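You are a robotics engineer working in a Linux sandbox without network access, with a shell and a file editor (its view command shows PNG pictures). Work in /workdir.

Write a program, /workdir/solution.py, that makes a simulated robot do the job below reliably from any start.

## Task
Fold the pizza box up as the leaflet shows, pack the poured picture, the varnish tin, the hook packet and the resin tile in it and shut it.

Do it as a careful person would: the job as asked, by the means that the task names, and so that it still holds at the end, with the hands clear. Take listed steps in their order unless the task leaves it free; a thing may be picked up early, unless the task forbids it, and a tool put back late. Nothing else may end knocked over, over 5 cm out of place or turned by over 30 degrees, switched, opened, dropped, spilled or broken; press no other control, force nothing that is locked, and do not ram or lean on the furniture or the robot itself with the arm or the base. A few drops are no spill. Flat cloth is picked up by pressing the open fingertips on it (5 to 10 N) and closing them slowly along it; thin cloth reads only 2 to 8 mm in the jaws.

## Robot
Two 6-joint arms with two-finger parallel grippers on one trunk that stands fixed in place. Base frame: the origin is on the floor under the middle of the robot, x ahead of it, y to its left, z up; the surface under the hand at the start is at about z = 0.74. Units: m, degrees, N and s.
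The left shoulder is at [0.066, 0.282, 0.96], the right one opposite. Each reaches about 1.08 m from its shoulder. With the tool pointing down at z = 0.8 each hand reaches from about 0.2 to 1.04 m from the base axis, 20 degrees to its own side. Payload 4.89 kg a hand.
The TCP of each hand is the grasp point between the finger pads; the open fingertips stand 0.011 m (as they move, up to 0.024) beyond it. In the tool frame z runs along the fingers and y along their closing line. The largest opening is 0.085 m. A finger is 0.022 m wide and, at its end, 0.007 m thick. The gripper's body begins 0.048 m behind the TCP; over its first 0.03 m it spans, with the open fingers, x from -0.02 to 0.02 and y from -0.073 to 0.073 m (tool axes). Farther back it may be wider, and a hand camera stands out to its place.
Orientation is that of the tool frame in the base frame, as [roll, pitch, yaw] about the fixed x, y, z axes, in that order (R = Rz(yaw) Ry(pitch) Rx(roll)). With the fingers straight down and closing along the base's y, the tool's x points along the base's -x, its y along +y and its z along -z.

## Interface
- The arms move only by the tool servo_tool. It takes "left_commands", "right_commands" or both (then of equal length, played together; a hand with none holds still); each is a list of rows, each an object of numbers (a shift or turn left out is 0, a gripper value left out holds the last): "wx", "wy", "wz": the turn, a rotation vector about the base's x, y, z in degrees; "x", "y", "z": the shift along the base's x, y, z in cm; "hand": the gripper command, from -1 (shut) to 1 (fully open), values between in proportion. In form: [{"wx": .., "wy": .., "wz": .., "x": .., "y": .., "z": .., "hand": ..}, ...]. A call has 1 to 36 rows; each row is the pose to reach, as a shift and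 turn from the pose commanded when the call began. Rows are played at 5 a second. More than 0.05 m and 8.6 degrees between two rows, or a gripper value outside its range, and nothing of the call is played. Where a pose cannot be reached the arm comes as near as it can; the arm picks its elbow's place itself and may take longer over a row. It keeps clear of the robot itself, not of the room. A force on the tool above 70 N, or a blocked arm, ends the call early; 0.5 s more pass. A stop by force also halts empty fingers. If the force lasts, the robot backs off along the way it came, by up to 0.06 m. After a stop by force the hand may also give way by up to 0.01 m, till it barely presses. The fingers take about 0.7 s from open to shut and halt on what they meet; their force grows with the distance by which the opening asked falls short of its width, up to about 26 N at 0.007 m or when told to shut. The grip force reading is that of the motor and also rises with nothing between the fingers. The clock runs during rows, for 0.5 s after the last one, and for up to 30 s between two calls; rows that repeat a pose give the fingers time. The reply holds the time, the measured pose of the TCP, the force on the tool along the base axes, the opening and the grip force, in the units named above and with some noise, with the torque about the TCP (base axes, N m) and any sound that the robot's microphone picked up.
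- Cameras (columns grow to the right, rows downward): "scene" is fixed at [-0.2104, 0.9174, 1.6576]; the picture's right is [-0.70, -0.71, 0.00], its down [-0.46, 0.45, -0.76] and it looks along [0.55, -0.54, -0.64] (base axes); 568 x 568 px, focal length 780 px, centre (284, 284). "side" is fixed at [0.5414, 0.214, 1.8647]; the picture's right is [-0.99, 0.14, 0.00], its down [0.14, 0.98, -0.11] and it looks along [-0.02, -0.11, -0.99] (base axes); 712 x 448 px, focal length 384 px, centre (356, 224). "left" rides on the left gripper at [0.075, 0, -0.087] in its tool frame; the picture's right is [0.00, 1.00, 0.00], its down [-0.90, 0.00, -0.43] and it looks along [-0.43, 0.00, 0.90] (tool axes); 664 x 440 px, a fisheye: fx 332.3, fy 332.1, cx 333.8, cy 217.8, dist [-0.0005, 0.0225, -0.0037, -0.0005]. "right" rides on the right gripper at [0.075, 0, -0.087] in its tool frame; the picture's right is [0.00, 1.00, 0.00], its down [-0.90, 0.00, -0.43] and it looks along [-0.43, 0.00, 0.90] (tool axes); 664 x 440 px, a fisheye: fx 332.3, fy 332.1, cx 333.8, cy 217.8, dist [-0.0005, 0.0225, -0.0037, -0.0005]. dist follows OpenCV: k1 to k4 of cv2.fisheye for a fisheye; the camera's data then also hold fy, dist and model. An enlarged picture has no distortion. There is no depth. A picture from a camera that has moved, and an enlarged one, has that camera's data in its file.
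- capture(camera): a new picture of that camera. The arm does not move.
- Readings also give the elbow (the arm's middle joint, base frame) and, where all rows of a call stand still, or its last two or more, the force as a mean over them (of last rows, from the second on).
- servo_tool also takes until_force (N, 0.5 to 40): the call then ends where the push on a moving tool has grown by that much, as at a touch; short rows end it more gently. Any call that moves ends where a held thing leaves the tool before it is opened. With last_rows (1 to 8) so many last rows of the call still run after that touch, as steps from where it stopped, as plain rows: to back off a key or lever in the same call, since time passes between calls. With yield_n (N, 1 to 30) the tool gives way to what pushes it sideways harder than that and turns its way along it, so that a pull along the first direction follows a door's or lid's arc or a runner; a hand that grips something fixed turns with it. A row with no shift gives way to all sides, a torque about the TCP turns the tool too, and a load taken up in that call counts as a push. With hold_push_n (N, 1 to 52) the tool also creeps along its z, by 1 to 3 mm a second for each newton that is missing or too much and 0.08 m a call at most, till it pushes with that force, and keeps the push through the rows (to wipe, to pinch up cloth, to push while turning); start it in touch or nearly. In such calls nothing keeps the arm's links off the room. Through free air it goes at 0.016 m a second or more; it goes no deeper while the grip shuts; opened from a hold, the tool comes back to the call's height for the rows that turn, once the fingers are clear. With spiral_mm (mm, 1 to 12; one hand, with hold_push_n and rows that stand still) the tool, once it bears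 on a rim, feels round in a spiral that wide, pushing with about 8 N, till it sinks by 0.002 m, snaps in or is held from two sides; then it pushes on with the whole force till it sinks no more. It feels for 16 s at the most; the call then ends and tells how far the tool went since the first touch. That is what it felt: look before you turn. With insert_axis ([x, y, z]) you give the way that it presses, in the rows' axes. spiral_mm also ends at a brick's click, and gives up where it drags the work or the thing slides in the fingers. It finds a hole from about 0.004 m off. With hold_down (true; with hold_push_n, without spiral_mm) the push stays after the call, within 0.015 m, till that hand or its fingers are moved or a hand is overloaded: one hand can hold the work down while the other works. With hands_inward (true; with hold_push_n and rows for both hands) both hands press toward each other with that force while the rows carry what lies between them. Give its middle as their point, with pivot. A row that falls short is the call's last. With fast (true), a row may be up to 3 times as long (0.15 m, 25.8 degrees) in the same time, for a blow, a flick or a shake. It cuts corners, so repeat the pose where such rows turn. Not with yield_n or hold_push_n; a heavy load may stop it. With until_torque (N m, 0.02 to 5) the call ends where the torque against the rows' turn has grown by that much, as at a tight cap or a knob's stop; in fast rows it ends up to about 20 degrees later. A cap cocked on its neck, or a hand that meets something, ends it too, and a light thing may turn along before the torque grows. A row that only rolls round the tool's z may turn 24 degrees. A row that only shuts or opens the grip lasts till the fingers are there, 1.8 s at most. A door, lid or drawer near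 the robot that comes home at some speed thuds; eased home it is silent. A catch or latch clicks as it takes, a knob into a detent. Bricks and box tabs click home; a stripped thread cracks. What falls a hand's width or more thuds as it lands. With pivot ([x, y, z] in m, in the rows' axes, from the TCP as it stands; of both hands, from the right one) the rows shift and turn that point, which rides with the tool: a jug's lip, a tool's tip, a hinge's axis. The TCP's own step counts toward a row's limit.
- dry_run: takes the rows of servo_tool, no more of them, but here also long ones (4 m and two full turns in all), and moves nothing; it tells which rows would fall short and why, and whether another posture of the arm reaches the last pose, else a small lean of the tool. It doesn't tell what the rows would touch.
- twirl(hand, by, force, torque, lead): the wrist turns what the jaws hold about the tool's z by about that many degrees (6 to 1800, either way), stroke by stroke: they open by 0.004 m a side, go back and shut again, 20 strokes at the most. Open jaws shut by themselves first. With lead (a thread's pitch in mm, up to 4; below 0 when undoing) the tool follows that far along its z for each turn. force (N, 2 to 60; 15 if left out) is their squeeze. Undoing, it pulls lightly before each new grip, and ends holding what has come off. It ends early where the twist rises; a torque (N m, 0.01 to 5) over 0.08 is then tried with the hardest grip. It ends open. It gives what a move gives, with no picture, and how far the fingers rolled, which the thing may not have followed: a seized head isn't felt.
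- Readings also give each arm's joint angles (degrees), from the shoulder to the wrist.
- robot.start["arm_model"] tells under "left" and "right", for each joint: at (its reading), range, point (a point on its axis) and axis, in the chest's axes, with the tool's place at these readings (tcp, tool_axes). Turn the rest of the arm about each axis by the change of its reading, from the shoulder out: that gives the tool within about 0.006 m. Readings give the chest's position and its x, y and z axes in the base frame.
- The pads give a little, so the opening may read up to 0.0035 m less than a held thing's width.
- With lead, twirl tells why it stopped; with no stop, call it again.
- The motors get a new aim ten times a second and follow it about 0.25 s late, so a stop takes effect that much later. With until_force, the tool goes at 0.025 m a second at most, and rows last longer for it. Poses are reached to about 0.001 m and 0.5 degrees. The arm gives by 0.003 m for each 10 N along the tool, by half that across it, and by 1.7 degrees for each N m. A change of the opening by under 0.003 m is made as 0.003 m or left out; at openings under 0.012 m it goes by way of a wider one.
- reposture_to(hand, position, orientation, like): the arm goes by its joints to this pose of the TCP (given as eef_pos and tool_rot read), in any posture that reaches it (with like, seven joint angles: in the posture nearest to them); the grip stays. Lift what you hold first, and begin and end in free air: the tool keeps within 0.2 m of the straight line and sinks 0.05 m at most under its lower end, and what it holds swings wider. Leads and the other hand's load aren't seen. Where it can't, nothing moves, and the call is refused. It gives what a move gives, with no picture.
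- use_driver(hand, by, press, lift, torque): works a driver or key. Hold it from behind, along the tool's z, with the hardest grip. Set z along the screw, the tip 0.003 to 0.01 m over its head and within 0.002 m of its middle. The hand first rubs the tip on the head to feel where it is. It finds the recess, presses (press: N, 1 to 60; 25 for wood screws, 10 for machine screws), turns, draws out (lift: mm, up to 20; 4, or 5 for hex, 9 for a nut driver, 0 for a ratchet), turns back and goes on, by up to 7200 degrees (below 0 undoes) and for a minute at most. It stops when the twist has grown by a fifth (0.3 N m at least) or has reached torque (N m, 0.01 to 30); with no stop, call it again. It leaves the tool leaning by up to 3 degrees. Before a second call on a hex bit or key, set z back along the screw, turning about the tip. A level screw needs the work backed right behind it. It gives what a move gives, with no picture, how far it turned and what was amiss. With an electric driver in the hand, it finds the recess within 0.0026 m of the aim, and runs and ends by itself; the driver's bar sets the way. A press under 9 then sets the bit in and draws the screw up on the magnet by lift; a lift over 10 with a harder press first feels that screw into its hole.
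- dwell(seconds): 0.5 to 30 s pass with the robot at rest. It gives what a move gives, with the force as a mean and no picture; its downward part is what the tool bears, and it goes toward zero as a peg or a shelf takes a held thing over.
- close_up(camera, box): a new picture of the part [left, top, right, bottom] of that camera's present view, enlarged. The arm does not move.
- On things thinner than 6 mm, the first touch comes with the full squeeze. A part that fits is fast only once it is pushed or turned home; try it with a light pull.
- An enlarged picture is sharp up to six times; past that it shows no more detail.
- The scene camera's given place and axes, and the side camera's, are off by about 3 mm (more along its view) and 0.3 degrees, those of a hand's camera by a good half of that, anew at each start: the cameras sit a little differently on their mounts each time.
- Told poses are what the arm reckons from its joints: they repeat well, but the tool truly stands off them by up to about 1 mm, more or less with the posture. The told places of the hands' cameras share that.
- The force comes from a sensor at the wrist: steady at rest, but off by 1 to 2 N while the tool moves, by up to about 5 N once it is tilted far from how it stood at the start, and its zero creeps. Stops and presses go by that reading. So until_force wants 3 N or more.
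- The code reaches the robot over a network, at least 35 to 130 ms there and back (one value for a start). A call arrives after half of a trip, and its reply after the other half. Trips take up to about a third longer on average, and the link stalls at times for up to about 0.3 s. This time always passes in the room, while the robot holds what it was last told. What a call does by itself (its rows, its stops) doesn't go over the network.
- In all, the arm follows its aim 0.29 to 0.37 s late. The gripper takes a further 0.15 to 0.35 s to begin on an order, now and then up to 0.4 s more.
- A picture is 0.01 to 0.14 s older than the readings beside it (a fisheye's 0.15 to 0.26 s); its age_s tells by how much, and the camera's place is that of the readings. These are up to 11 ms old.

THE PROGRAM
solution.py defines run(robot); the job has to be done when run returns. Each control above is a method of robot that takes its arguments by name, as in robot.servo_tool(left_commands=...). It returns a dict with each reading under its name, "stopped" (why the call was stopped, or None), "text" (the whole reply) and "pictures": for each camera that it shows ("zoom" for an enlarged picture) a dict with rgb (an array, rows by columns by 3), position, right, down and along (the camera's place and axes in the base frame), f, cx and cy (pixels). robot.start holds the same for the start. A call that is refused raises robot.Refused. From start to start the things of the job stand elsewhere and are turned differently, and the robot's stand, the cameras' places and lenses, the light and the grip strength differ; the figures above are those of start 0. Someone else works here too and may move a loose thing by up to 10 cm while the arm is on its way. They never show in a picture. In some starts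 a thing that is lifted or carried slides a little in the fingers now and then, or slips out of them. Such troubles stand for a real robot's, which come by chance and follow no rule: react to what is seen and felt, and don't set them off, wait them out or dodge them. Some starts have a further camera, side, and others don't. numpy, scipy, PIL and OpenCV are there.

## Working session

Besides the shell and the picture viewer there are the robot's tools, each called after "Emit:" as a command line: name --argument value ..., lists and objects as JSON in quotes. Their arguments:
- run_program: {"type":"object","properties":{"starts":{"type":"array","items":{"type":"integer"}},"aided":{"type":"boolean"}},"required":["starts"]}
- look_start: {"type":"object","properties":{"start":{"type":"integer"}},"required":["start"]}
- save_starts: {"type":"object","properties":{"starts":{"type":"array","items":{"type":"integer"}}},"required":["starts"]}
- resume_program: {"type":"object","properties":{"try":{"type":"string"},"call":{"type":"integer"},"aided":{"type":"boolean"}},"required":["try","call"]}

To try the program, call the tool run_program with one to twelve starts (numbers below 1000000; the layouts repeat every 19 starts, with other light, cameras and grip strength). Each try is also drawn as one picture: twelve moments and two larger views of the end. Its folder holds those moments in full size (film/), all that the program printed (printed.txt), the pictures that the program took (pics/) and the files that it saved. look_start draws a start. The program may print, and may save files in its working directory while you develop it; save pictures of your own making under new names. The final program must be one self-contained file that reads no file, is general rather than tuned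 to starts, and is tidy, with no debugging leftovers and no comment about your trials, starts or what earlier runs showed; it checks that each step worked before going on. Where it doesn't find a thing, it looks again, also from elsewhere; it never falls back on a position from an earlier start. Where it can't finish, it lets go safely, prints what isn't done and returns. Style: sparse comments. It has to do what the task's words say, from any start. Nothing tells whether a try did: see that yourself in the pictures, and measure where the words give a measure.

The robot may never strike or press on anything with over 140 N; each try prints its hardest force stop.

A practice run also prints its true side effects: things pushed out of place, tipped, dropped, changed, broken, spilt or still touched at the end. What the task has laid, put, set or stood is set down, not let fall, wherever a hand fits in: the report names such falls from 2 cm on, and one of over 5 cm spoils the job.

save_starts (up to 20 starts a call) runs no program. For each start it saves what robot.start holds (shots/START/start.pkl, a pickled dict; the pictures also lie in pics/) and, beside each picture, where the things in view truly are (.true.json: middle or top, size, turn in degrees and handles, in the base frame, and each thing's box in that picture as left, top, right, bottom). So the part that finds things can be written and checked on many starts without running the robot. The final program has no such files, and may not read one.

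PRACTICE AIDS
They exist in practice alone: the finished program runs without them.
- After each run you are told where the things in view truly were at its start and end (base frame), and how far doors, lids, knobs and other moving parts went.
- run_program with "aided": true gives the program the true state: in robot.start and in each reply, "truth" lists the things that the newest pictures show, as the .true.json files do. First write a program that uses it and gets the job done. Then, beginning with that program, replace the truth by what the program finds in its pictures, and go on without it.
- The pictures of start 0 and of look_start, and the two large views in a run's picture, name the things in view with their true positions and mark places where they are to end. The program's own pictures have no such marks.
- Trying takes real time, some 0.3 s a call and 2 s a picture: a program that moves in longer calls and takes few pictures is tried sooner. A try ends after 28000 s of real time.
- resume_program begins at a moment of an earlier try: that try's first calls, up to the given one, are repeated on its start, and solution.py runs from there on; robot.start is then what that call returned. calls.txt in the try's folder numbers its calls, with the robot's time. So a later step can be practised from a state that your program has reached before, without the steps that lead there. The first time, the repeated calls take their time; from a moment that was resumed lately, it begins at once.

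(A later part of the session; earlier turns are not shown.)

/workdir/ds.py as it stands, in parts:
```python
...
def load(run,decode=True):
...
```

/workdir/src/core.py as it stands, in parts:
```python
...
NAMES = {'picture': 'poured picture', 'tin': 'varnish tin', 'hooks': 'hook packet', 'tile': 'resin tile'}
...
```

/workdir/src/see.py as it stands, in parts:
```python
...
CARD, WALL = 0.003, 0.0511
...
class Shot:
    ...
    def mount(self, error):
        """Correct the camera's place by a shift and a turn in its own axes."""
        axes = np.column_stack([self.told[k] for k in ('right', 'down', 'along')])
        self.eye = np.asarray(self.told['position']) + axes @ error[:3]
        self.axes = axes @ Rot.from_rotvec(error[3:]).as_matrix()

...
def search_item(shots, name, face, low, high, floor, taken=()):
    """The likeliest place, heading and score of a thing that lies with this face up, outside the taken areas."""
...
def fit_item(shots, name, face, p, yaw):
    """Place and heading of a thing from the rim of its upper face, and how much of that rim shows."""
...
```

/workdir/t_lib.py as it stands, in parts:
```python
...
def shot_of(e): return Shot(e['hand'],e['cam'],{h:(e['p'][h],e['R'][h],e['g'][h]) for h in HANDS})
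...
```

Emit:
run_program --starts '[57,59,62,64,65,67,71,73,74,75]' --aided true

```text
start 57: the program ran to its end; ended at 821 s after 368 calls; force stops 0; side effects: none; picture: runs/062_start57/film.png
truly, at the start (base frame, m): pizza box middle [0.536, 0.17, 0.741], turned 173.0 degrees; poured picture middle [0.559, 0.478, 0.748], turned -149.0 degrees; pizza box inside top [0.536, 0.168, 0.743], turned 173.0 degrees; varnish tin middle [0.674, 0.45, 0.749], turned -86.0 degrees; hook packet middle [0.693, -0.201, 0.749], turned 59.0 degrees; resin tile middle [0.459, -0.274, 0.748], turned -9.0 degrees; pizza box left lid wing middle [0.612, -0.081, 0.741], turned to 0.0 degrees (shut 90.0, open 0.0); pizza box inner wall middle [0.557, 0.343, 0.741], turned to 0.0 degrees (shut 90.0, open 0.0); pizza box wall top middle [0.554, 0.317, 0.741], turned to -0.0 degrees (shut 90.0, open 0.0); pizza box lid flap middle [0.493, -0.175, 0.741], turned to 0.0 degrees (shut 90.0, open 0.0); pizza box front wall middle [0.551, 0.289, 0.741], turned to -0.0 degrees (shut 90.0, open 0.0); pizza box lid middle [0.507, -0.065, 0.741], turned to 0.0 degrees (shut 90.0, open 0.0); pizza box left front ear middle [0.666, 0.277, 0.741], turned to -0.0 degrees (shut 90.0, open 0.0); pizza box left back ear middle [0.636, 0.036, 0.741], turned to 0.0 degrees (shut 90.0, open 0.0); pizza box right front ear middle [0.436, 0.305, 0.741], turned to -0.0 degrees (shut 90.0, open 0.0); pizza box back wall middle [0.521, 0.05, 0.741], turned to -0.0 degrees (shut 90.0, open 0.0)
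truly, at the end (base frame, m): pizza box middle [0.496, 0.129, 0.741], turned 180.0 degrees; poured picture middle [0.499, 0.075, 0.751], turned -91.0 degrees; pizza box inside top [0.496, 0.127, 0.743], turned 180.0 degrees; varnish tin middle [0.446, 0.152, 0.752], turned -101.0 degrees; hook packet middle [0.498, 0.148, 0.752], turned 91.0 degrees; resin tile middle [0.554, 0.156, 0.751], turned 1.0 degrees; pizza box wall top middle [0.496, 0.223, 0.79], turned to 90.2 degrees (shut 90.0, open 0.0); pizza box front wall middle [0.496, 0.226, 0.766], turned to 89.4 degrees (shut 90.0, open 0.0); pizza box inner wall middle [0.496, 0.219, 0.766], turned to 89.0 degrees (shut 90.0, open 0.0); pizza box lid flap middle [0.496, 0.214, 0.769], turned to 86.8 degrees (shut 90.0, open 0.0); pizza box left front ear middle [0.558, 0.222, 0.765], turned to 89.6 degrees (shut 90.0, open 0.0); pizza box right front ear middle [0.434, 0.223, 0.765], turned to 89.6 degrees (shut 90.0, open 0.0); pizza box lid middle [0.496, 0.122, 0.789], turned to 92.8 degrees (shut 90.0, open 0.0); pizza box left lid wing middle [0.581, 0.125, 0.77], turned to 95.9 degrees (shut 90.0, open 0.0); pizza box right lid wing middle [0.411, 0.125, 0.77], turned to 96.0 degrees (shut 90.0, open 0.0); pizza box left side middle [0.587, 0.129, 0.766], turned to 90.0 degrees (shut 90.0, open 0.0)
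truly, parts that move: pizza box left lid wing turns from 90 (shut) to 0 (open) degrees: 0 at the start, 0 to 162.6 on the way, 95.9 at the end; pizza box inner wall turns from 90 (shut) to 0 (open) degrees: 0 at the start, 0 to 108.7 on the way, 89 at the end; pizza box wall top turns from 90 (shut) to 0 (open) degrees: -0 at the start, -0 to 98.3 on the way, 90.2 at the end; pizza box lid flap turns from 90 (shut) to 0 (open) degrees: 0 at the start, 0 to 99.3 on the way, 86.8 at the end; pizza box front wall turns from 90 (shut) to 0 (open) degrees: -0 at the start, -0.5 to 90.6 on the way, 89.4 at the end; pizza box lid turns from 90 (shut) to 0 (open) degrees: 0 at the start, 0 to 92.8 on the way, 92.8 at the end; pizza box left front ear turns from 90 (shut) to 0 (open) degrees: -0 at the start, -75.7 to 147.3 on the way, 89.6 at the end; pizza box left back ear turns from 90 (shut) to 0 (open) degrees: 0 at the start, -75.6 to 145.6 on the way, 89.4 at the end
The box is folded, packed and shut.

start 59: the program ran to its end; ended at 821 s after 367 calls; force stops 0; side effects: none; picture: runs/062_start59/film.png
truly, at the start (base frame, m): pizza box middle [0.754, 0.126, 0.741], turned -179.0 degrees; poured picture middle [0.709, 0.498, 0.748], turned 111.0 degrees; pizza box inside top [0.754, 0.124, 0.743], turned -179.0 degrees; varnish tin middle [0.681, 0.389, 0.749], turned 101.0 degrees; hook packet middle [0.781, -0.316, 0.749], turned 19.0 degrees; resin tile middle [0.954, -0.25, 0.748], turned 139.0 degrees; pizza box right lid wing middle [0.65, -0.114, 0.741], turned to 0.0 degrees (shut 90.0, open 0.0); pizza box right front ear middle [0.637, 0.247, 0.741], turned to -0.0 degrees (shut 90.0, open 0.0); pizza box right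 back ear middle [0.639, 0.005, 0.741], turned to 0.0 degrees (shut 90.0, open 0.0); pizza box lid middle [0.756, -0.11, 0.741], turned to 0.0 degrees (shut 90.0, open 0.0); pizza box lid flap middle [0.757, -0.221, 0.741], turned to 0.0 degrees (shut 90.0, open 0.0); pizza box right side middle [0.638, 0.125, 0.741], turned to 0.0 degrees (shut 90.0, open 0.0); pizza box back wall middle [0.755, 0.005, 0.741], turned to -0.0 degrees (shut 90.0, open 0.0); pizza box wall top middle [0.752, 0.274, 0.741], turned to -0.0 degrees (shut 90.0, open 0.0); pizza box front wall middle [0.753, 0.247, 0.741], turned to -0.0 degrees (shut 90.0, open 0.0); pizza box inner wall middle [0.752, 0.301, 0.741], turned to 0.0 degrees (shut 90.0, open 0.0)
truly, at the end (base frame, m): pizza box middle [0.697, 0.044, 0.741], turned -180.0 degrees; poured picture middle [0.698, -0.01, 0.751], turned 90.0 degrees; pizza box inside top [0.697, 0.042, 0.743], turned -180.0 degrees; varnish tin middle [0.645, 0.066, 0.752], turned 86.0 degrees; hook packet middle [0.7, 0.063, 0.752], turned 90.0 degrees; resin tile middle [0.753, 0.067, 0.751], turned 89.0 degrees; pizza box wall top middle [0.697, 0.137, 0.789], turned to 92.5 degrees (shut 90.0, open 0.0); pizza box front wall middle [0.697, 0.141, 0.766], turned to 89.4 degrees (shut 90.0, open 0.0); pizza box inner wall middle [0.697, 0.133, 0.766], turned to 86.6 degrees (shut 90.0, open 0.0); pizza box lid flap middle [0.697, 0.129, 0.77], turned to 86.9 degrees (shut 90.0, open 0.0); pizza box left front ear middle [0.759, 0.137, 0.765], turned to 89.6 degrees (shut 90.0, open 0.0); pizza box right front ear middle [0.635, 0.137, 0.765], turned to 89.6 degrees (shut 90.0, open 0.0); pizza box back wall middle [0.697, -0.054, 0.766],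 turned to 87.4 degrees (shut 90.0, open 0.0); pizza box lid middle [0.697, 0.037, 0.789], turned to 92.6 degrees (shut 90.0, open 0.0); pizza box left back ear middle [0.761, -0.05, 0.765], turned to 89.4 degrees (shut 90.0, open 0.0); pizza box right back ear middle [0.633, -0.05, 0.765], turned to 89.4 degrees (shut 90.0, open 0.0)
truly, parts that move: pizza box right lid wing turns from 90 (shut) to 0 (open) degrees: 0 at the start, 0 to 162.6 on the way, 95.9 at the end; pizza box right front ear turns from 90 (shut) to 0 (open) degrees: -0 at the start, -76.8 to 145.7 on the way, 89.6 at the end; pizza box right back ear turns from 90 (shut) to 0 (open) degrees: 0 at the start, -76.8 to 145.2 on the way, 89.4 at the end; pizza box lid turns from 90 (shut) to 0 (open) degrees: 0 at the start, 0 to 92.6 on the way, 92.6 at the end; pizza box lid flap turns from 90 (shut) to 0 (open) degrees: 0 at the start, 0 to 98.3 on the way, 86.9 at the end; pizza box right side turns from 90 (shut) to 0 (open) degrees: 0 at the start, 0 to 160.3 on the way, 90.1 at the end; pizza box back wall turns from 90 (shut) to 0 (open) degrees: -0 at the start, -0.1 to 90.5 on the way, 87.4 at the end; pizza box wall top turns from 90 (shut) to 0 (open) degrees: -0 at the start, -0 to 98.1 on the way, 92.5 at the end
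The box is folded, packed and shut.

start 62: the program ran to its end; ended at 1111 s after 471 calls; force stops 0; side effects: none; picture: runs/062_start62/film.png
truly, at the start (base frame, m): pizza box middle [0.577, 0.109, 0.741], turned 174.0 degrees; poured picture middle [0.69, 0.365, 0.748], turned 101.0 degrees; pizza box inside top [0.577, 0.108, 0.743], turned 174.0 degrees; varnish tin middle [0.593, 0.456, 0.749], turned -92.0 degrees; hook packet middle [0.553, -0.47, 0.749], turned -22.0 degrees; resin tile middle [0.595, -0.384, 0.748], turned -131.0 degrees; pizza box lid flap middle [0.543, -0.236, 0.741], turned to 0.0 degrees (shut 90.0, open 0.0); pizza box lid middle [0.554, -0.126, 0.741], turned to 0.0 degrees (shut 90.0, open 0.0); pizza box left lid wing middle [0.659, -0.139, 0.741], turned to 0.0 degrees (shut 90.0, open 0.0); pizza box right lid wing middle [0.448, -0.119, 0.741], turned to 0.0 degrees (shut 90.0, open 0.0); pizza box inner wall middle [0.594, 0.284, 0.741], turned to 0.0 degrees (shut 90.0, open 0.0); pizza box wall top middle [0.592, 0.257, 0.741], turned to -0.0 degrees (shut 90.0, open 0.0); pizza box front wall middle [0.589, 0.229, 0.741], turned to -0.0 degrees (shut 90.0, open 0.0); pizza box right front ear middle [0.474, 0.242, 0.741], turned to -0.0 degrees (shut 90.0, open 0.0); pizza box back wall middle [0.565, -0.011, 0.741], turned to -0.0 degrees (shut 90.0, open 0.0); pizza box left back ear middle [0.68, -0.022, 0.741], turned to 0.0 degrees (shut 90.0, open 0.0)
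truly, at the end (base frame, m): pizza box middle [0.448, 0.118, 0.741], turned 180.0 degrees; poured picture middle [0.449, 0.065, 0.751], turned 90.0 degrees; pizza box inside top [0.448, 0.117, 0.743], turned 180.0 degrees; varnish tin middle [0.395, 0.142, 0.752], turned -107.0 degrees; hook packet middle [0.446, 0.138, 0.752], turned -92.0 degrees; resin tile middle [0.488, 0.451, 0.748], turned 173.0 degrees; pizza box lid flap middle [0.448, -0.172, 0.887], turned to 56.6 degrees (shut 90.0, open 0.0); pizza box wall top middle [0.448, 0.212, 0.789], turned to 93.2 degrees (shut 90.0, open 0.0); pizza box left front ear middle [0.511, 0.212, 0.765], turned to 89.6 degrees (shut 90.0, open 0.0); pizza box front wall middle [0.448, 0.215, 0.766], turned to 89.4 degrees (shut 90.0, open 0.0); pizza box inner wall middle [0.448, 0.208, 0.766], turned to 86.0 degrees (shut 90.0, open 0.0); pizza box right front ear middle [0.386, 0.212, 0.765], turned to 89.6 degrees (shut 90.0, open 0.0); pizza box left lid wing middle [0.533, -0.088, 0.834], turned to 96.6 degrees (shut 90.0, open 0.0); pizza box lid middle [0.448, -0.096, 0.817], turned to 2.4 degrees (shut 90.0, open 0.0); pizza box right lid wing middle [0.363, -0.088, 0.834], turned to 97.8 degrees (shut 90.0, open 0.0); pizza box left side middle [0.54, 0.118, 0.766], turned to 90.2 degrees (shut 90.0, open 0.0)
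truly, parts that move: pizza box lid flap turns from 90 (shut) to 0 (open) degrees: 0 at the start, 0 to 97.8 on the way, 56.6 at the end; pizza box lid turns from 90 (shut) to 0 (open) degrees: 0 at the start, 0 to 15.1 on the way, 2.4 at the end; pizza box left lid wing turns from 90 (shut) to 0 (open) degrees: 0 at the start, 0 to 162.7 on the way, 96.6 at the end; pizza box right lid wing turns from 90 (shut) to 0 (open) degrees: 0 at the start, 0 to 164.7 on the way, 97.8 at the end; pizza box inner wall turns from 90 (shut) to 0 (open) degrees: 0 at the start, 0 to 100.5 on the way, 86 at the end; pizza box wall top turns from 90 (shut) to 0 (open) degrees: -0 at the start, -0 to 98.3 on the way, 93.2 at the end; pizza box front wall turns from 90 (shut) to 0 (open) degrees: -0 at the start, -0.4 to 90.6 on the way, 89.4 at the end; pizza box right front ear turns from 90 (shut) to 0 (open) degrees: -0 at the start, -78.7 to 146.6 on the way, 89.6 at the end
Stopped: the resin tile does not lie in the box. Not done: pack the things, shut the box, slide it clear of the table's edge.

start 64: the program ran to its end; ended at 804 s after 342 calls; force stops 0; side effects: none; picture: runs/062_start64/film.png
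truly, at the start (base frame, m): pizza box middle [0.677, 0.012, 0.741], turned 170.0 degrees; poured picture middle [0.855, 0.376, 0.748], turned -75.0 degrees; pizza box inside top [0.677, 0.01, 0.743], turned 170.0 degrees; varnish tin middle [0.791, 0.25, 0.749], turned -159.0 degrees; hook packet middle [0.844, -0.408, 0.749], turned 61.0 degrees; resin tile middle [0.562, -0.493, 0.748], turned -101.0 degrees; pizza box inner wall middle [0.707, 0.184, 0.741], turned to 0.0 degrees (shut 90.0, open 0.0); pizza box wall top middle [0.703, 0.158, 0.741], turned to -0.0 degrees (shut 90.0, open 0.0); pizza box right front ear middle [0.584, 0.152, 0.741], turned to -0.0 degrees (shut 90.0, open 0.0); pizza box front wall middle [0.698, 0.131, 0.741], turned to -0.0 degrees (shut 90.0, open 0.0); pizza box right lid wing middle [0.532, -0.206, 0.741], turned to 0.0 degrees (shut 90.0, open 0.0); pizza box left front ear middle [0.812, 0.113, 0.741], turned to -0.0 degrees (shut 90.0, open 0.0); pizza box lid flap middle [0.617, -0.33, 0.741], turned to 0.0 degrees (shut 90.0, open 0.0); pizza box lid middle [0.637, -0.221, 0.741], turned to 0.0 degrees (shut 90.0, open 0.0); pizza box right side middle [0.563, 0.032, 0.741], turned to 0.0 degrees (shut 90.0, open 0.0); pizza box right back ear middle [0.543, -0.087, 0.741], turned to 0.0 degrees (shut 90.0, open 0.0)
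truly, at the end (base frame, m): pizza box middle [0.595, 0.02, 0.741], turned -180.0 degrees; poured picture middle [0.596, -0.031, 0.751], turned -89.0 degrees; pizza box inside top [0.595, 0.019, 0.743], turned -180.0 degrees; varnish tin middle [0.545, 0.045, 0.752], turned -74.0 degrees; hook packet middle [0.597, 0.043, 0.752], turned 90.0 degrees; resin tile middle [0.651, 0.049, 0.751], turned -90.0 degrees; pizza box wall top middle [0.595, 0.114, 0.79], turned to 90.0 degrees (shut 90.0, open 0.0); pizza box front wall middle [0.595, 0.117, 0.766], turned to 89.4 degrees (shut 90.0, open 0.0); pizza box inner wall middle [0.595, 0.11, 0.766], turned to 89.1 degrees (shut 90.0, open 0.0); pizza box left front ear middle [0.657, 0.114, 0.765], turned to 89.6 degrees (shut 90.0, open 0.0); pizza box lid flap middle [0.595, 0.106, 0.769], turned to 86.7 degrees (shut 90.0, open 0.0); pizza box right front ear middle [0.532, 0.113, 0.765], turned to 89.6 degrees (shut 90.0, open 0.0); pizza box back wall middle [0.596, -0.077, 0.766], turned to 87.4 degrees (shut 90.0, open 0.0); pizza box left back ear middle [0.661, -0.073, 0.765], turned to 89.4 degrees (shut 90.0, open 0.0); pizza box right back ear middle [0.532, -0.074, 0.765], turned to 89.4 degrees (shut 90.0, open 0.0); pizza box lid middle [0.595, 0.013, 0.789], turned to 92.9 degrees (shut 90.0, open 0.0)
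truly, parts that move: pizza box inner wall turns from 90 (shut) to 0 (open) degrees: 0 at the start, 0 to 99.9 on the way, 89.1 at the end; pizza box wall top turns from 90 (shut) to 0 (open) degrees: -0 at the start, -0 to 98.3 on the way, 90 at the end; pizza box right front ear turns from 90 (shut) to 0 (open) degrees: -0 at the start, -77.6 to 144.8 on the way, 89.6 at the end; pizza box front wall turns from 90 (shut) to 0 (open) degrees: -0 at the start, -0.5 to 90.6 on the way, 89.4 at the end; pizza box right lid wing turns from 90 (shut) to 0 (open) degrees: 0 at the start, 0 to 166 on the way, 98.5 at the end; pizza box left front ear turns from 90 (shut) to 0 (open) degrees: -0 at the start, -74.8 to 145.4 on the way, 89.6 at the end; pizza box lid flap turns from 90 (shut) to 0 (open) degrees: 0 at the start, 0 to 101 on the way, 86.7 at the end; pizza box lid turns from 90 (shut) to 0 (open) degrees: 0 at the start, 0 to 92.9 on the way, 92.9 at the end
The box is folded, packed and shut.

start 65: the program ran to its end; ended at 821 s after 365 calls; force stops 0; side effects: none; picture: runs/062_start65/film.png
truly, at the start (base frame, m): pizza box middle [0.783, 0.093, 0.741], turned -172.0 degrees; poured picture middle [0.701, 0.454, 0.748], turned -35.0 degrees; pizza box inside top [0.783, 0.091, 0.743], turned -172.0 degrees; varnish tin middle [0.603, 0.339, 0.749], turned 92.0 degrees; hook packet middle [0.873, -0.357, 0.749], turned -51.0 degrees; resin tile middle [0.666, -0.449, 0.748], turned -134.0 degrees; pizza box inner wall middle [0.757, 0.266, 0.741], turned to 0.0 degrees (shut 90.0, open 0.0); pizza box wall top middle [0.761, 0.239, 0.741], turned to -0.0 degrees (shut 90.0, open 0.0); pizza box right front ear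 middle [0.65, 0.197, 0.741], turned to -0.0 degrees (shut 90.0, open 0.0); pizza box front wall middle [0.765, 0.212, 0.741], turned to -0.0 degrees (shut 90.0, open 0.0); pizza box right side middle [0.668, 0.076, 0.741], turned to 0.0 degrees (shut 90.0, open 0.0); pizza box left front ear middle [0.879, 0.231, 0.741], turned to -0.0 degrees (shut 90.0, open 0.0); pizza box right lid wing middle [0.713, -0.16, 0.741], turned to 0.0 degrees (shut 90.0, open 0.0); pizza box right back ear middle [0.686, -0.043, 0.741], turned to 0.0 degrees (shut 90.0, open 0.0); pizza box left side middle [0.897, 0.11, 0.741], turned to 0.0 degrees (shut 90.0, open 0.0); pizza box lid middle [0.817, -0.141, 0.741], turned to 0.0 degrees (shut 90.0, open 0.0)
truly, at the end (base frame, m): pizza box middle [0.646, 0.099, 0.741], turned -180.0 degrees; poured picture middle [0.647, 0.046, 0.751], turned -89.0 degrees; pizza box inside top [0.646, 0.098, 0.743], turned -180.0 degrees; varnish tin middle [0.594, 0.122, 0.752], turned 78.0 degrees; hook packet middle [0.648, 0.119, 0.752], turned -89.0 degrees; resin tile middle [0.702, 0.124, 0.751], turned -89.0 degrees; pizza box wall top middle [0.645, 0.193, 0.789], turned to 91.1 degrees (shut 90.0, open 0.0); pizza box front wall middle [0.645, 0.196, 0.766], turned to 89.4 degrees (shut 90.0, open 0.0); pizza box inner wall middle [0.645, 0.189, 0.766], turned to 88.1 degrees (shut 90.0, open 0.0); pizza box lid flap middle [0.645, 0.185, 0.769], turned to 86.9 degrees (shut 90.0, open 0.0); pizza box left front ear middle [0.707, 0.193, 0.765], turned to 89.6 degrees (shut 90.0, open 0.0); pizza box right front ear middle [0.583, 0.192, 0.766], turned to 89.6 degrees (shut 90.0, open 0.0); pizza box lid middle [0.646, 0.092, 0.789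], turned to 92.7 degrees (shut 90.0, open 0.0); pizza box left lid wing middle [0.731, 0.096, 0.771], turned to 95.3 degrees (shut 90.0, open 0.0); pizza box left side middle [0.737, 0.1, 0.766], turned to 90.2 degrees (shut 90.0, open 0.0); pizza box right lid wing middle [0.561, 0.095, 0.771], turned to 97.0 degrees (shut 90.0, open 0.0)
truly, parts that move: pizza box inner wall turns from 90 (shut) to 0 (open) degrees: 0 at the start, 0 to 109.6 on the way, 88.1 at the end; pizza box wall top turns from 90 (shut) to 0 (open) degrees: -0 at the start, -0 to 98.4 on the way, 91.1 at the end; pizza box right front ear turns from 90 (shut) to 0 (open) degrees: -0 at the start, -78.2 to 146.7 on the way, 89.6 at the end; pizza box front wall turns from 90 (shut) to 0 (open) degrees: -0 at the start, -0.3 to 90.6 on the way, 89.4 at the end; pizza box right side turns from 90 (shut) to 0 (open) degrees: 0 at the start, 0 to 160.7 on the way, 90 at the end; pizza box left front ear turns from 90 (shut) to 0 (open) degrees: -0 at the start, -75 to 146.5 on the way, 89.6 at the end; pizza box right lid wing turns from 90 (shut) to 0 (open) degrees: 0 at the start, 0 to 164.6 on the way, 97 at the end; pizza box right back ear turns from 90 (shut) to 0 (open) degrees: 0 at the start, -78.2 to 144.5 on the way, 89.4 at the end
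The box is folded, packed and shut.

start 67: the program ran to its end; ended at 826 s after 381 calls; force stops 0; side effects: none; picture: runs/062_start67/film.png
truly, at the start (base frame, m): pizza box middle [0.727, -0.042, 0.741], turned -169.0 degrees; poured picture middle [0.888, 0.25, 0.748], turned -120.0 degrees; pizza box inside top [0.727, -0.044, 0.743], turned -169.0 degrees; varnish tin middle [0.685, 0.256, 0.749], turned -22.0 degrees; hook packet middle [0.917, -0.485, 0.749], turned -19.0 degrees; resin tile middle [0.73, -0.478, 0.748], turned 67.0 degrees; pizza box right lid wing middle [0.667, -0.297, 0.741], turned to 0.0 degrees (shut 90.0, open 0.0); pizza box inner wall middle [0.695, 0.13, 0.741], turned to 0.0 degrees (shut 90.0, open 0.0); pizza box wall top middle [0.7, 0.103, 0.741], turned to -0.0 degrees (shut 90.0, open 0.0); pizza box right front ear middle [0.591, 0.057, 0.741], turned to -0.0 degrees (shut 90.0, open 0.0); pizza box right back ear middle [0.636, -0.182, 0.741], turned to 0.0 degrees (shut 90.0, open 0.0); pizza box lid middle [0.771, -0.275, 0.741], turned to 0.0 degrees (shut 90.0, open 0.0); pizza box front wall middle [0.705, 0.076, 0.741], turned to -0.0 degrees (shut 90.0, open 0.0); pizza box lid flap middle [0.791, -0.384, 0.741], turned to 0.0 degrees (shut 90.0, open 0.0); pizza box back wall middle [0.749, -0.161, 0.741], turned to -0.0 degrees (shut 90.0, open 0.0); pizza box left front ear middle [0.818, 0.099, 0.741], turned to -0.0 degrees (shut 90.0, open 0.0)
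truly, at the end (base frame, m): pizza box middle [0.695, 0.012, 0.741], turned 180.0 degrees; poured picture middle [0.695, -0.042, 0.751], turned -91.0 degrees; pizza box inside top [0.695, 0.011, 0.743], turned 180.0 degrees; varnish tin middle [0.643, 0.036, 0.752], turned -22.0 degrees; hook packet middle [0.696, 0.031, 0.752], turned -90.0 degrees; resin tile middle [0.75, 0.035, 0.751], turned 89.0 degrees; pizza box wall top middle [0.695, 0.106, 0.79], turned to 90.1 degrees (shut 90.0, open 0.0); pizza box front wall middle [0.695, 0.109, 0.766], turned to 89.4 degrees (shut 90.0, open 0.0); pizza box inner wall middle [0.695, 0.102, 0.766], turned to 89.0 degrees (shut 90.0, open 0.0); pizza box lid flap middle [0.695, 0.098, 0.77], turned to 87.0 degrees (shut 90.0, open 0.0); pizza box left front ear middle [0.758, 0.105, 0.766], turned to 89.6 degrees (shut 90.0, open 0.0); pizza box right front ear middle [0.633, 0.106, 0.766], turned to 89.6 degrees (shut 90.0, open 0.0); pizza box back wall middle [0.694, -0.085, 0.766], turned to 87.4 degrees (shut 90.0, open 0.0); pizza box left back ear middle [0.759, -0.082, 0.766], turned to 89.4 degrees (shut 90.0, open 0.0); pizza box right back ear middle [0.63, -0.081, 0.765], turned to 89.4 degrees (shut 90.0, open 0.0); pizza box lid middle [0.695, 0.005, 0.789], turned to 92.6 degrees (shut 90.0, open 0.0)
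truly, parts that move: pizza box right lid wing turns from 90 (shut) to 0 (open) degrees: 0 at the start, 0 to 163.6 on the way, 96.4 at the end; pizza box inner wall turns from 90 (shut) to 0 (open) degrees: 0 at the start, 0 to 101.2 on the way, 89 at the end; pizza box wall top turns from 90 (shut) to 0 (open) degrees: -0 at the start, -0.2 to 98.3 on the way, 90.1 at the end; pizza box right front ear turns from 90 (shut) to 0 (open) degrees: -0 at the start, -77.5 to 146.7 on the way, 89.6 at the end; pizza box right back ear turns from 90 (shut) to 0 (open) degrees: 0 at the start, -77.5 to 145.1 on the way, 89.4 at the end; pizza box lid turns from 90 (shut) to 0 (open) degrees: 0 at the start, 0 to 92.6 on the way, 92.6 at the end; pizza box front wall turns from 90 (shut) to 0 (open) degrees: -0 at the start, -0 to 90.6 on the way, 89.4 at the end; pizza box lid flap turns from 90 (shut) to 0 (open) degrees: 0 at the start, 0 to 99.4 on the way, 87 at the end
The box is folded, packed and shut.

start 71: the program ran to its end; ended at 873 s after 397 calls; force stops 0; side effects: none; picture: runs/062_start71/film.png
truly, at the start (base frame, m): pizza box middle [0.679, 0.044, 0.741], turned 170.0 degrees; poured picture middle [0.623, 0.524, 0.748], turned 112.0 degrees; pizza box inside top [0.679, 0.042, 0.743], turned 170.0 degrees; varnish tin middle [0.854, 0.461, 0.749], turned 46.0 degrees; hook packet middle [0.524, -0.363, 0.749], turned -123.0 degrees; resin tile middle [0.859, -0.207, 0.748], turned 161.0 degrees; pizza box right lid wing middle [0.533, -0.174, 0.741], turned to 0.0 degrees (shut 90.0, open 0.0); pizza box right back ear middle [0.544, -0.055, 0.741], turned to 0.0 degrees (shut 90.0, open 0.0); pizza box lid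 middle [0.638, -0.189, 0.741], turned to 0.0 degrees (shut 90.0, open 0.0); pizza box back wall middle [0.658, -0.075, 0.741], turned to -0.0 degrees (shut 90.0, open 0.0); pizza box right side middle [0.565, 0.064, 0.741], turned to 0.0 degrees (shut 90.0, open 0.0); pizza box lid flap middle [0.619, -0.298, 0.741], turned to 0.0 degrees (shut 90.0, open 0.0); pizza box right front ear middle [0.586, 0.184, 0.741], turned to -0.0 degrees (shut 90.0, open 0.0); pizza box left lid wing middle [0.742, -0.21, 0.741], turned to 0.0 degrees (shut 90.0, open 0.0); pizza box left back ear middle [0.772, -0.094, 0.741], turned to 0.0 degrees (shut 90.0, open 0.0); pizza box inner wall middle [0.709, 0.216, 0.741], turned to 0.0 degrees (shut 90.0, open 0.0)
truly, at the end (base frame, m): pizza box middle [0.546, 0.073, 0.741], turned -180.0 degrees; poured picture middle [0.546, 0.019, 0.751], turned 91.0 degrees; pizza box inside top [0.546, 0.071, 0.743], turned -180.0 degrees; varnish tin middle [0.492, 0.095, 0.752], turned 142.0 degrees; hook packet middle [0.547, 0.092, 0.752], turned -89.0 degrees; resin tile middle [0.599, 0.096, 0.751], turned -180.0 degrees; pizza box wall top middle [0.545, 0.166, 0.79], turned to 89.1 degrees (shut 90.0, open 0.0); pizza box front wall middle [0.545, 0.169, 0.766], turned to 89.4 degrees (shut 90.0, open 0.0); pizza box inner wall middle [0.545, 0.162, 0.766], turned to 90.0 degrees (shut 90.0, open 0.0); pizza box lid flap middle [0.545, 0.158, 0.769], turned to 86.8 degrees (shut 90.0, open 0.0); pizza box left front ear middle [0.607, 0.166, 0.766], turned to 89.6 degrees (shut 90.0, open 0.0); pizza box right front ear middle [0.483, 0.165, 0.766], turned to 89.6 degrees (shut 90.0, open 0.0); pizza box lid middle [0.546, 0.065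, 0.789], turned to 92.8 degrees (shut 90.0, open 0.0); pizza box left lid wing middle [0.631, 0.069, 0.77], turned to 96.2 degrees (shut 90.0, open 0.0); pizza box left side middle [0.637, 0.073, 0.766], turned to 90.0 degrees (shut 90.0, open 0.0); pizza box right lid wing middle [0.461, 0.068, 0.77], turned to 96.9 degrees (shut 90.0, open 0.0)
truly, parts that move: pizza box right lid wing turns from 90 (shut) to 0 (open) degrees: 0 at the start, 0 to 164.3 on the way, 96.9 at the end; pizza box right back ear turns from 90 (shut) to 0 (open) degrees: 0 at the start, -77.6 to 145.6 on the way, 89.4 at the end; pizza box lid turns from 90 (shut) to 0 (open) degrees: 0 at the start, 0 to 92.8 on the way, 92.8 at the end; pizza box back wall turns from 90 (shut) to 0 (open) degrees: -0 at the start, -0.1 to 90.5 on the way, 87.4 at the end; pizza box right side turns from 90 (shut) to 0 (open) degrees: 0 at the start, 0 to 160.5 on the way, 90 at the end; pizza box lid flap turns from 90 (shut) to 0 (open) degrees: 0 at the start, 0 to 100 on the way, 86.8 at the end; pizza box right front ear turns from 90 (shut) to 0 (open) degrees: -0 at the start, -77.6 to 147.7 on the way, 89.6 at the end; pizza box left lid wing turns from 90 (shut) to 0 (open) degrees: 0 at the start, 0 to 162.7 on the way, 96.2 at the end
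The box is folded, packed and shut.

start 73: the program ran to its end; ended at 783 s after 348 calls; force stops 0; side effects: none; picture: runs/062_start73/film.png
truly, at the start (base frame, m): pizza box middle [0.676, 0.068, 0.741], turned 178.0 degrees; poured picture middle [0.747, 0.437, 0.748], turned -102.0 degrees; pizza box inside top [0.676, 0.067, 0.743], turned 178.0 degrees; varnish tin middle [0.609, 0.4, 0.749], turned -152.0 degrees; hook packet middle [0.86, -0.256, 0.749], turned 78.0 degrees; resin tile middle [0.539, -0.411, 0.748], turned -135.0 degrees; pizza box lid flap middle [0.663, -0.279, 0.741], turned to 0.0 degrees (shut 90.0, open 0.0); pizza box right lid wing middle [0.562, -0.167, 0.741], turned to 0.0 degrees (shut 90.0, open 0.0); pizza box lid middle [0.667, -0.168, 0.741], turned to 0.0 degrees (shut 90.0, open 0.0); pizza box left lid wing middle [0.773, -0.175, 0.741], turned to 0.0 degrees (shut 90.0, open 0.0); pizza box right back ear middle [0.556, -0.048, 0.741], turned to 0.0 degrees (shut 90.0, open 0.0); pizza box back wall middle [0.672, -0.052, 0.741], turned to -0.0 degrees (shut 90.0, open 0.0); pizza box inner wall middle [0.682, 0.243, 0.741], turned to 0.0 degrees (shut 90.0, open 0.0); pizza box wall top middle [0.681, 0.216, 0.741], turned to -0.0 degrees (shut 90.0, open 0.0); pizza box front wall middle [0.68, 0.189, 0.741], turned to -0.0 degrees (shut 90.0, open 0.0); pizza box left front ear middle [0.796, 0.187, 0.741], turned to -0.0 degrees (shut 90.0, open 0.0)
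truly, at the end (base frame, m): pizza box middle [0.597, 0.077, 0.741], turned -179.0 degrees; poured picture middle [0.598, 0.024, 0.751], turned -89.0 degrees; pizza box inside top [0.597, 0.076, 0.743], turned -179.0 degrees; varnish tin middle [0.545, 0.099, 0.752], turned -166.0 degrees; hook packet middle [0.598, 0.096, 0.752], turned 90.0 degrees; resin tile middle [0.65, 0.1, 0.751], turned -90.0 degrees; pizza box wall top middle [0.596, 0.171, 0.789], turned to 94.8 degrees (shut 90.0, open 0.0); pizza box front wall middle [0.596, 0.174, 0.766], turned to 89.4 degrees (shut 90.0, open 0.0); pizza box inner wall middle [0.596, 0.167, 0.765], turned to 84.3 degrees (shut 90.0, open 0.0); pizza box lid flap middle [0.596, 0.163, 0.769], turned to 86.8 degrees (shut 90.0, open 0.0); pizza box left front ear middle [0.659, 0.171, 0.766], turned to 89.6 degrees (shut 90.0, open 0.0); pizza box right front ear middle [0.534, 0.17, 0.766], turned to 89.6 degrees (shut 90.0, open 0.0); pizza box lid middle [0.597, 0.07, 0.789], turned to 92.8 degrees (shut 90.0, open 0.0); pizza box left lid wing middle [0.683, 0.074, 0.77], turned to 95.0 degrees (shut 90.0, open 0.0); pizza box left side middle [0.689, 0.078, 0.766], turned to 90.0 degrees (shut 90.0, open 0.0); pizza box right lid wing middle [0.512, 0.073, 0.77], turned to 95.1 degrees (shut 90.0, open 0.0)
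truly, parts that move: pizza box lid flap turns from 90 (shut) to 0 (open) degrees: 0 at the start, 0 to 99.6 on the way, 86.8 at the end; pizza box right lid wing turns from 90 (shut) to 0 (open) degrees: 0 at the start, 0 to 161.4 on the way, 95.1 at the end; pizza box lid turns from 90 (shut) to 0 (open) degrees: 0 at the start, 0 to 92.8 on the way, 92.8 at the end; pizza box left lid wing turns from 90 (shut) to 0 (open) degrees: 0 at the start, 0 to 161.3 on the way, 95 at the end; pizza box right back ear turns from 90 (shut) to 0 (open) degrees: 0 at the start, -78 to 145.6 on the way, 89.4 at the end; pizza box back wall turns from 90 (shut) to 0 (open) degrees: -0 at the start, -0.1 to 90.5 on the way, 87.4 at the end; pizza box inner wall turns from 90 (shut) to 0 (open) degrees: 0 at the start, 0 to 99.4 on the way, 84.3 at the end; pizza box wall top turns from 90 (shut) to 0 (open) degrees: -0 at the start, -0 to 98 on the way, 94.8 at the end
The box is folded, packed and shut.

start 74: the program ran to its end; ended at 804 s after 347 calls; force stops 0; side effects: none; picture: runs/062_start74/film.png
truly, at the start (base frame, m): pizza box middle [0.603, 0.036, 0.741], turned 179.0 degrees; poured picture middle [0.695, 0.361, 0.748], turned 106.0 degrees; pizza box inside top [0.603, 0.035, 0.743], turned 179.0 degrees; varnish tin middle [0.559, 0.363, 0.749], turned 84.0 degrees; hook packet middle [0.685, -0.449, 0.749], turned 170.0 degrees; resin tile middle [0.825, -0.36, 0.748], turned 44.0 degrees; pizza box inner wall middle [0.606, 0.212, 0.741], turned to 0.0 degrees (shut 90.0, open 0.0); pizza box wall top middle [0.606, 0.185, 0.741], turned to -0.0 degrees (shut 90.0, open 0.0); pizza box front wall middle [0.605, 0.157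, 0.741], turned to -0.0 degrees (shut 90.0, open 0.0); pizza box left front ear middle [0.721, 0.157, 0.741], turned to -0.0 degrees (shut 90.0, open 0.0); pizza box right front ear middle [0.49, 0.161, 0.741], turned to -0.0 degrees (shut 90.0, open 0.0); pizza box left side middle [0.718, 0.034, 0.741], turned to 0.0 degrees (shut 90.0, open 0.0); pizza box right side middle [0.487, 0.039, 0.741], turned to 0.0 degrees (shut 90.0, open 0.0); pizza box lid flap middle [0.596, -0.311, 0.741], turned to 0.0 degrees (shut 90.0, open 0.0); pizza box lid middle [0.598, -0.2, 0.741], turned to 0.0 degrees (shut 90.0, open 0.0); pizza box right lid wing middle [0.493, -0.201, 0.741], turned to 0.0 degrees (shut 90.0, open 0.0)
truly, at the end (base frame, m): pizza box middle [0.595, 0.042, 0.741], turned -180.0 degrees; poured picture middle [0.597, -0.012, 0.751], turned 91.0 degrees; pizza box inside top [0.595, 0.04, 0.743], turned -180.0 degrees; varnish tin middle [0.544, 0.065, 0.752], turned 69.0 degrees; resin tile middle [0.649, 0.065, 0.751], turned 0.0 degrees; pizza box wall top middle [0.595, 0.136, 0.789], turned to 93.1 degrees (shut 90.0, open 0.0); pizza box front wall middle [0.595, 0.139, 0.766], turned to 89.4 degrees (shut 90.0, open 0.0); pizza box inner wall middle [0.595, 0.132, 0.766], turned to 86.1 degrees (shut 90.0, open 0.0); pizza box lid flap middle [0.595, 0.127, 0.77], turned to 87.0 degrees (shut 90.0, open 0.0); pizza box left front ear middle [0.657, 0.136, 0.765], turned to 89.6 degrees (shut 90.0, open 0.0); pizza box right front ear middle [0.533, 0.135, 0.766], turned to 89.6 degrees (shut 90.0, open 0.0); pizza box back wall middle [0.595, -0.056, 0.766], turned to 87.4 degrees (shut 90.0, open 0.0); pizza box lid middle [0.595, 0.035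, 0.79], turned to 92.5 degrees (shut 90.0, open 0.0); pizza box left back ear middle [0.66, -0.051, 0.765], turned to 89.4 degrees (shut 90.0, open 0.0); pizza box right back ear middle [0.531, -0.052, 0.765], turned to 89.4 degrees (shut 90.0, open 0.0); pizza box left lid wing middle [0.68, 0.038, 0.771], turned to 95.2 degrees (shut 90.0, open 0.0)
truly, parts that move: pizza box inner wall turns from 90 (shut) to 0 (open) degrees: 0 at the start, 0 to 108.9 on the way, 86.1 at the end; pizza box wall top turns from 90 (shut) to 0 (open) degrees: -0 at the start, -0 to 98 on the way, 93.1 at the end; pizza box front wall turns from 90 (shut) to 0 (open) degrees: -0 at the start, -0.4 to 90.6 on the way, 89.4 at the end; pizza box left front ear turns from 90 (shut) to 0 (open) degrees: -0 at the start, -74.4 to 147.5 on the way, 89.6 at the end; pizza box right front ear turns from 90 (shut) to 0 (open) degrees: -0 at the start, -76.8 to 146.8 on the way, 89.6 at the end; pizza box left side turns from 90 (shut) to 0 (open) degrees: 0 at the start, 0 to 159.5 on the way, 90.2 at the end; pizza box right side turns from 90 (shut) to 0 (open) degrees: 0 at the start, 0 to 160.3 on the way, 90 at the end; pizza box lid flap turns from 90 (shut) to 0 (open) degrees: 0 at the start, 0 to 99.8 on the way, 87 at the end
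The box is folded, packed and shut.

start 75: the program ran to its end; ended at 815 s after 366 calls; force stops 0; side effects: none; picture: runs/062_start75/film.png
truly, at the start (base frame, m): pizza box middle [0.655, 0.112, 0.741], turned 164.0 degrees; poured picture middle [0.703, 0.408, 0.748], turned -66.0 degrees; pizza box inside top [0.654, 0.111, 0.743], turned 164.0 degrees; varnish tin middle [0.498, 0.529, 0.749], turned 29.0 degrees; hook packet middle [0.735, -0.311, 0.749], turned -138.0 degrees; resin tile middle [0.665, -0.389, 0.748], turned -82.0 degrees; pizza box right front ear middle [0.576, 0.261, 0.741], turned to -0.0 degrees (shut 90.0, open 0.0); pizza box wall top middle [0.694, 0.255, 0.741], turned to -0.0 degrees (shut 90.0, open 0.0); pizza box front wall middle [0.687, 0.229, 0.741], turned to -0.0 degrees (shut 90.0, open 0.0); pizza box inner wall middle [0.702, 0.281, 0.741], turned to 0.0 degrees (shut 90.0, open 0.0); pizza box lid middle [0.592, -0.115, 0.741], turned to 0.0 degrees (shut 90.0, open 0.0); pizza box right lid wing middle [0.489, -0.09, 0.741], turned to 0.0 degrees (shut 90.0, open 0.0); pizza box right side middle [0.543, 0.143, 0.741], turned to 0.0 degrees (shut 90.0, open 0.0); pizza box lid flap middle [0.562, -0.222, 0.741], turned to 0.0 degrees (shut 90.0, open 0.0); pizza box back wall middle [0.622, -0.004, 0.741], turned to -0.0 degrees (shut 90.0, open 0.0); pizza box left lid wing middle [0.693, -0.147, 0.741], turned to 0.0 degrees (shut 90.0, open 0.0)
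truly, at the end (base frame, m): pizza box middle [0.547, 0.123, 0.741], turned -180.0 degrees; poured picture middle [0.547, 0.07, 0.751], turned -90.0 degrees; pizza box inside top [0.547, 0.122, 0.743], turned -180.0 degrees; varnish tin middle [0.495, 0.146, 0.752], turned -1.0 degrees; hook packet middle [0.547, 0.142, 0.752], turned 91.0 degrees; resin tile middle [0.601, 0.147, 0.751], turned -90.0 degrees; pizza box wall top middle [0.546, 0.217, 0.789], turned to 93.9 degrees (shut 90.0, open 0.0); pizza box front wall middle [0.546, 0.22, 0.766], turned to 89.4 degrees (shut 90.0, open 0.0); pizza box lid flap middle [0.546, 0.209, 0.77], turned to 87.0 degrees (shut 90.0, open 0.0); pizza box inner wall middle [0.546, 0.213, 0.765], turned to 85.3 degrees (shut 90.0, open 0.0); pizza box left front ear middle [0.608, 0.217, 0.766], turned to 89.6 degrees (shut 90.0, open 0.0); pizza box right front ear middle [0.484, 0.216, 0.766], turned to 89.6 degrees (shut 90.0, open 0.0); pizza box lid middle [0.547, 0.116, 0.79], turned to 92.6 degrees (shut 90.0, open 0.0); pizza box left lid wing middle [0.632, 0.12, 0.771], turned to 95.1 degrees (shut 90.0, open 0.0); pizza box left side middle [0.638, 0.124, 0.766], turned to 90.0 degrees (shut 90.0, open 0.0); pizza box right lid wing middle [0.461, 0.119, 0.771], turned to 94.7 degrees (shut 90.0, open 0.0)
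truly, parts that move: pizza box right front ear turns from 90 (shut) to 0 (open) degrees: -0 at the start, -78.4 to 145.1 on the way, 89.6 at the end; pizza box wall top turns from 90 (shut) to 0 (open) degrees: -0 at the start, -0 to 98 on the way, 93.9 at the end; pizza box front wall turns from 90 (shut) to 0 (open) degrees: -0 at the start, -0.4 to 90.6 on the way, 89.4 at the end; pizza box inner wall turns from 90 (shut) to 0 (open) degrees: 0 at the start, 0 to 99.8 on the way, 85.3 at the end; pizza box lid turns from 90 (shut) to 0 (open) degrees: 0 at the start, -0.1 to 92.6 on the way, 92.6 at the end; pizza box right lid wing turns from 90 (shut) to 0 (open) degrees: 0 at the start, 0 to 160.7 on the way, 94.7 at the end; pizza box right side turns from 90 (shut) to 0 (open) degrees: 0 at the start, 0 to 160.7 on the way, 90 at the end; pizza box lid flap turns from 90 (shut) to 0 (open) degrees: 0 at the start, 0 to 98.1 on the way, 87 at the end
The box is folded, packed and shut.
```

```bash
cd /workdir; ./P '062_start62' | head -60; ./P '062_start74' | head; grep -n "see_item" runs/062_start74/log.txt | tail -5
```

```text
### /workdir/runs/062_start62
find picture [89 -253 0] y105 err[1 -13] z8 tilt0
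find hooks [31 580 0] y72 err[-2 -2] z9 tilt0
find tile [64 489 0] y144 err[-2 0] z8 tilt0
find tin [-19 -347 0] y96 err[0 -0] z9 tilt0
713 carry<put_in L[53 -24 100]f[0 0 -0]w33 !!['stopped in row 17 (right hand): LEFT']
!!SNAG carry<put_in ('stopped in row 17 (right hand): the held thing left the tool; the commanded pose is now the measur
seek askew tile [32 -14 3] y89 err[1 1] z21 tilt146
seek askew tile [35 -278 0] y102 err[1 0] z8 tilt180
lay_flat !!True
lay_flat !!False
way_out [-5 -19 0] from [44 -243 8] push
seek askew tile [29 -295 0] y104 err[1 -1] z8 tilt180
lay_flat !!False
way_out [-20 0 0] from [69 -294 8] push
seek askew tile [16 -294 0] y98
lay_flat !!False
way_out [19 -5 0] from [16 -295 20] drag
seek askew tile [34 -300 0] y98 err[2 0] z8 tilt180
lay_flat !!False
way_out [5 -19 0] from [24 -260 8] push
seek askew tile [37 -315 0] y90 err[1 -1] z8 tilt180
lay_flat !!False
way_out [-20 0 0] from [72 -315 8] push
seek askew tile [20 -315 0] y179 err[2 0] z8 tilt180
lay_flat !!False
way_out [20 -0 0] from [20 -315 20] drag
seek askew tile [38 -314 0] y91 err[-0 -1] z8 tilt180
lay_flat !!False
way_out [14 -14 0] from [7 -283 8] push
seek askew tile [52 -328 0] y90 err[1 -1] z8 tilt180
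lay_flat !!False
way_out [-19 -5 0] from [91 -318 8] push
seek askew tile [40 -332 0] y171 err[2 -0] z8 tilt180
### /workdir/runs/062_start74
find picture [86 -317 0] y100 err[-2 -11] z8 tilt0
find hooks [92 481 0] y-101 err[0 1] z9 tilt0
find tile [229 389 0] y133 err[-2 2] z8 tilt0
find tin [-50 -326 0] y91 err[-2 -1] z9 tilt0
274:    see_item ok tile [54 -25 3] y-91 err[0 1] z11 tilt0
278:    see_item ok picture [2 44 3] y90 err[0 9] z11 tilt0
281:    see_item ok tin [-50 -23 3] y89 err[2 -1] z12 tilt0
284:    see_item ok hooks [1 -18 3] y-0 err[1 -1] z12 tilt0
287:    see_item ok tile [54 -23 3] y-90 err[0 -0] z11 tilt0
```

```bash
cd /workdir && cat t_dr.py; cat ds.py; cat t_lib.py | head -30
```

```text
from t_lib import *
D=[e for e in load('runs/'+sys.argv[1]) if e['tag'].startswith('seek')]
G=[D[i:i+3] for i in range(0,len(D),3)]
ims=[];labels=[]
name=sys.argv[2]
for k in map(int,sys.argv[3:]):
    for e in G[k]:
        s=shot_of(e); t=e['truth'].get(NAMES[name]); 
        c=s.project(np.array(t['centre'])) if t else (332,220)
        x=int(np.clip(c[0]-110,0,444)); y=int(np.clip(c[1]-85,0,270))
        ims.append(cv2.resize(s.rgb[y:y+170,x:x+220],None,fx=1.2,fy=1.2,interpolation=cv2.INTER_CUBIC)); labels.append('%d %.0f'%(k,e['clock']))
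print(len(G),[round(g[0]['clock']) for g in G])
save(grid(ims,6,w=264,labels=labels),'dr.jpg')
import pickle,cv2,glob,numpy as np
def load(run,decode=True):
    out=[]
    with open(run+'/data.pkl','rb') as f:
        while True:
            try: d=pickle.load(f)
            except EOFError: break
            out+= d if isinstance(d,list) else [d]
    for e in out:
        if decode: e['cam']['rgb']=cv2.imdecode(e['cam']['rgb'],cv2.IMREAD_COLOR)
        if isinstance(e['truth'],list): e['truth']={t['name'].replace('pizza box ',''):t for t in e['truth']}
    return out
def save(im,name='m.jpg'): cv2.imwrite('/workdir/v/'+name,np.ascontiguousarray(im[...,::-1]),[cv2.IMWRITE_JPEG_QUALITY,88])
def grid(ims,cols,w=498,labels=None):
    ims=[cv2.resize(i,(w,int(round(i.shape[0]*w/i.shape[1]))),interpolation=cv2.INTER_AREA) for i in ims]
    for i,l in zip(ims,labels or []): cv2.putText(i,str(l),(5,18),0,0.55,(255,0,0),2)
    ims+=[ims[0]*0]*(-len(ims)%cols)
    return np.vstack([np.hstack(ims[i:i+cols]) for i in range(0,len(ims),cols)])
import sys,glob,time,numpy as np,cv2
from ds import *
src=open('src/core.py').read()+open('src/see.py').read()
exec(src)
def true_frame(T, table=0.74):
    c = np.array(T['pizza box']['centre']); yaw = T['pizza box']['yaw'] + 90
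    for n in ('lid flap', 'lid', 'inner wall'):
        if n in T and T[n]['pivot'][2] < 0.745:
            d = (np.array(T[n]['pivot']) - c) * (1 if n != 'inner wall' else -1)
            if abs(wrap(heading(d) - yaw)) < 0.7:
                yaw = heading(d); break
    return Frame([c[0], c[1], table], yaw)
def true_angles(T,box):
    a={}
    for n,t in T.items():
        if 'now' not in t: continue
        s=int(np.sign(box.local(t['centre'])[0]))
        k={'front wall':'front','wall top':'top','inner wall':'inner','back wall':'back','lid':'lid','lid flap':'flap'}.get(n)
        if k is None: k=('side',s) if 'side' in n else ('wing',s) if 'wing' in n else ('ear',s,-1 if 'front' in n else 1)
        a[k]=t['now']
    return a
def shot_of(e): return Shot(e['hand'],e['cam'],{h:(e['p'][h],e['R'][h],e['g'][h]) for h in HANDS})
def draw(shot,box,angles,k=2,mask=False):
    im=cv2.resize(shot.rgb,None,fx=k,fy=k,interpolation=cv2.INTER_CUBIC)
    E=Edges(shot,box,angles)
    for q,n,s in zip(E.q,E.n,E.signed):
        c=(q+0.5)*k-0.5
        cv2.circle(im,tuple(np.int32(c*16)),24,(255,0,0) if s else (0,0,255),-1,cv2.LINE_AA,4)
    return im
```

```bash
cd /workdir && python3 t_dr.py 062_start62 tile 0 1 2 5 && cat > t_sk.py <<'EOF'
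from t_lib import *
D=[e for e in load('runs/'+sys.argv[1]) if e['tag'].startswith('seek')]
G=[D[i:i+3] for i in range(0,len(D),3)]
name=sys.argv[2]
for k in map(int,sys.argv[3:]):
    shots=[shot_of(e) for e in G[k]]
    for s,e in zip(shots,G[k]): s.mount(e['mount'])
    t=next((e['truth'][NAMES[name]] for e in G[k] if NAMES[name] in e['truth']),None)
    p=G[k][0]['items'][name][0]
    for face in ('top','bottom'):
        q,yaw,score=search_item(shots,name,face,p-.14,p+.14,.74+CARD/2)
        q,yaw,shown=fit_item(shots,name,face,np.r_[q[:2],.74],yaw)
        print(k,face,np.round(q[:2],3),round(yaw),round(float(score),2),round(shown,2),t and (t['centre'],t['yaw'],t['tilt']))
EOF
python3 t_sk.py 062_start62 tile 1 2 5 7
```

```text
10 [716, 762, 809, 851, 892, 937, 979, 1020, 1063, 1105]
1 top [0.484 0.396] 12 0.57 0.73 ([0.483, 0.396, 0.748], -167.0, 180)
1 bottom [0.484 0.396] 12 0.57 0.73 ([0.483, 0.396, 0.748], -167.0, 180)
2 top [0.479 0.413] 13 0.53 0.59 ([0.478, 0.414, 0.748], -165.0, 180)
2 bottom [0.479 0.413] 13 0.53 0.59 ([0.478, 0.414, 0.748], -165.0, 180)
5 top [0.486 0.433] 0 0.52 0.62 ([0.485, 0.434, 0.748], -179.0, 180)
5 bottom [0.486 0.433] 0 0.52 0.62 ([0.485, 0.434, 0.748], -179.0, 180)
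7 top [0.488 0.433] 1 0.53 0.6 ([0.488, 0.434, 0.748], 180.0, 180)
7 bottom [0.488 0.433] 1 0.53 0.6 ([0.488, 0.434, 0.748], 180.0, 180)
```

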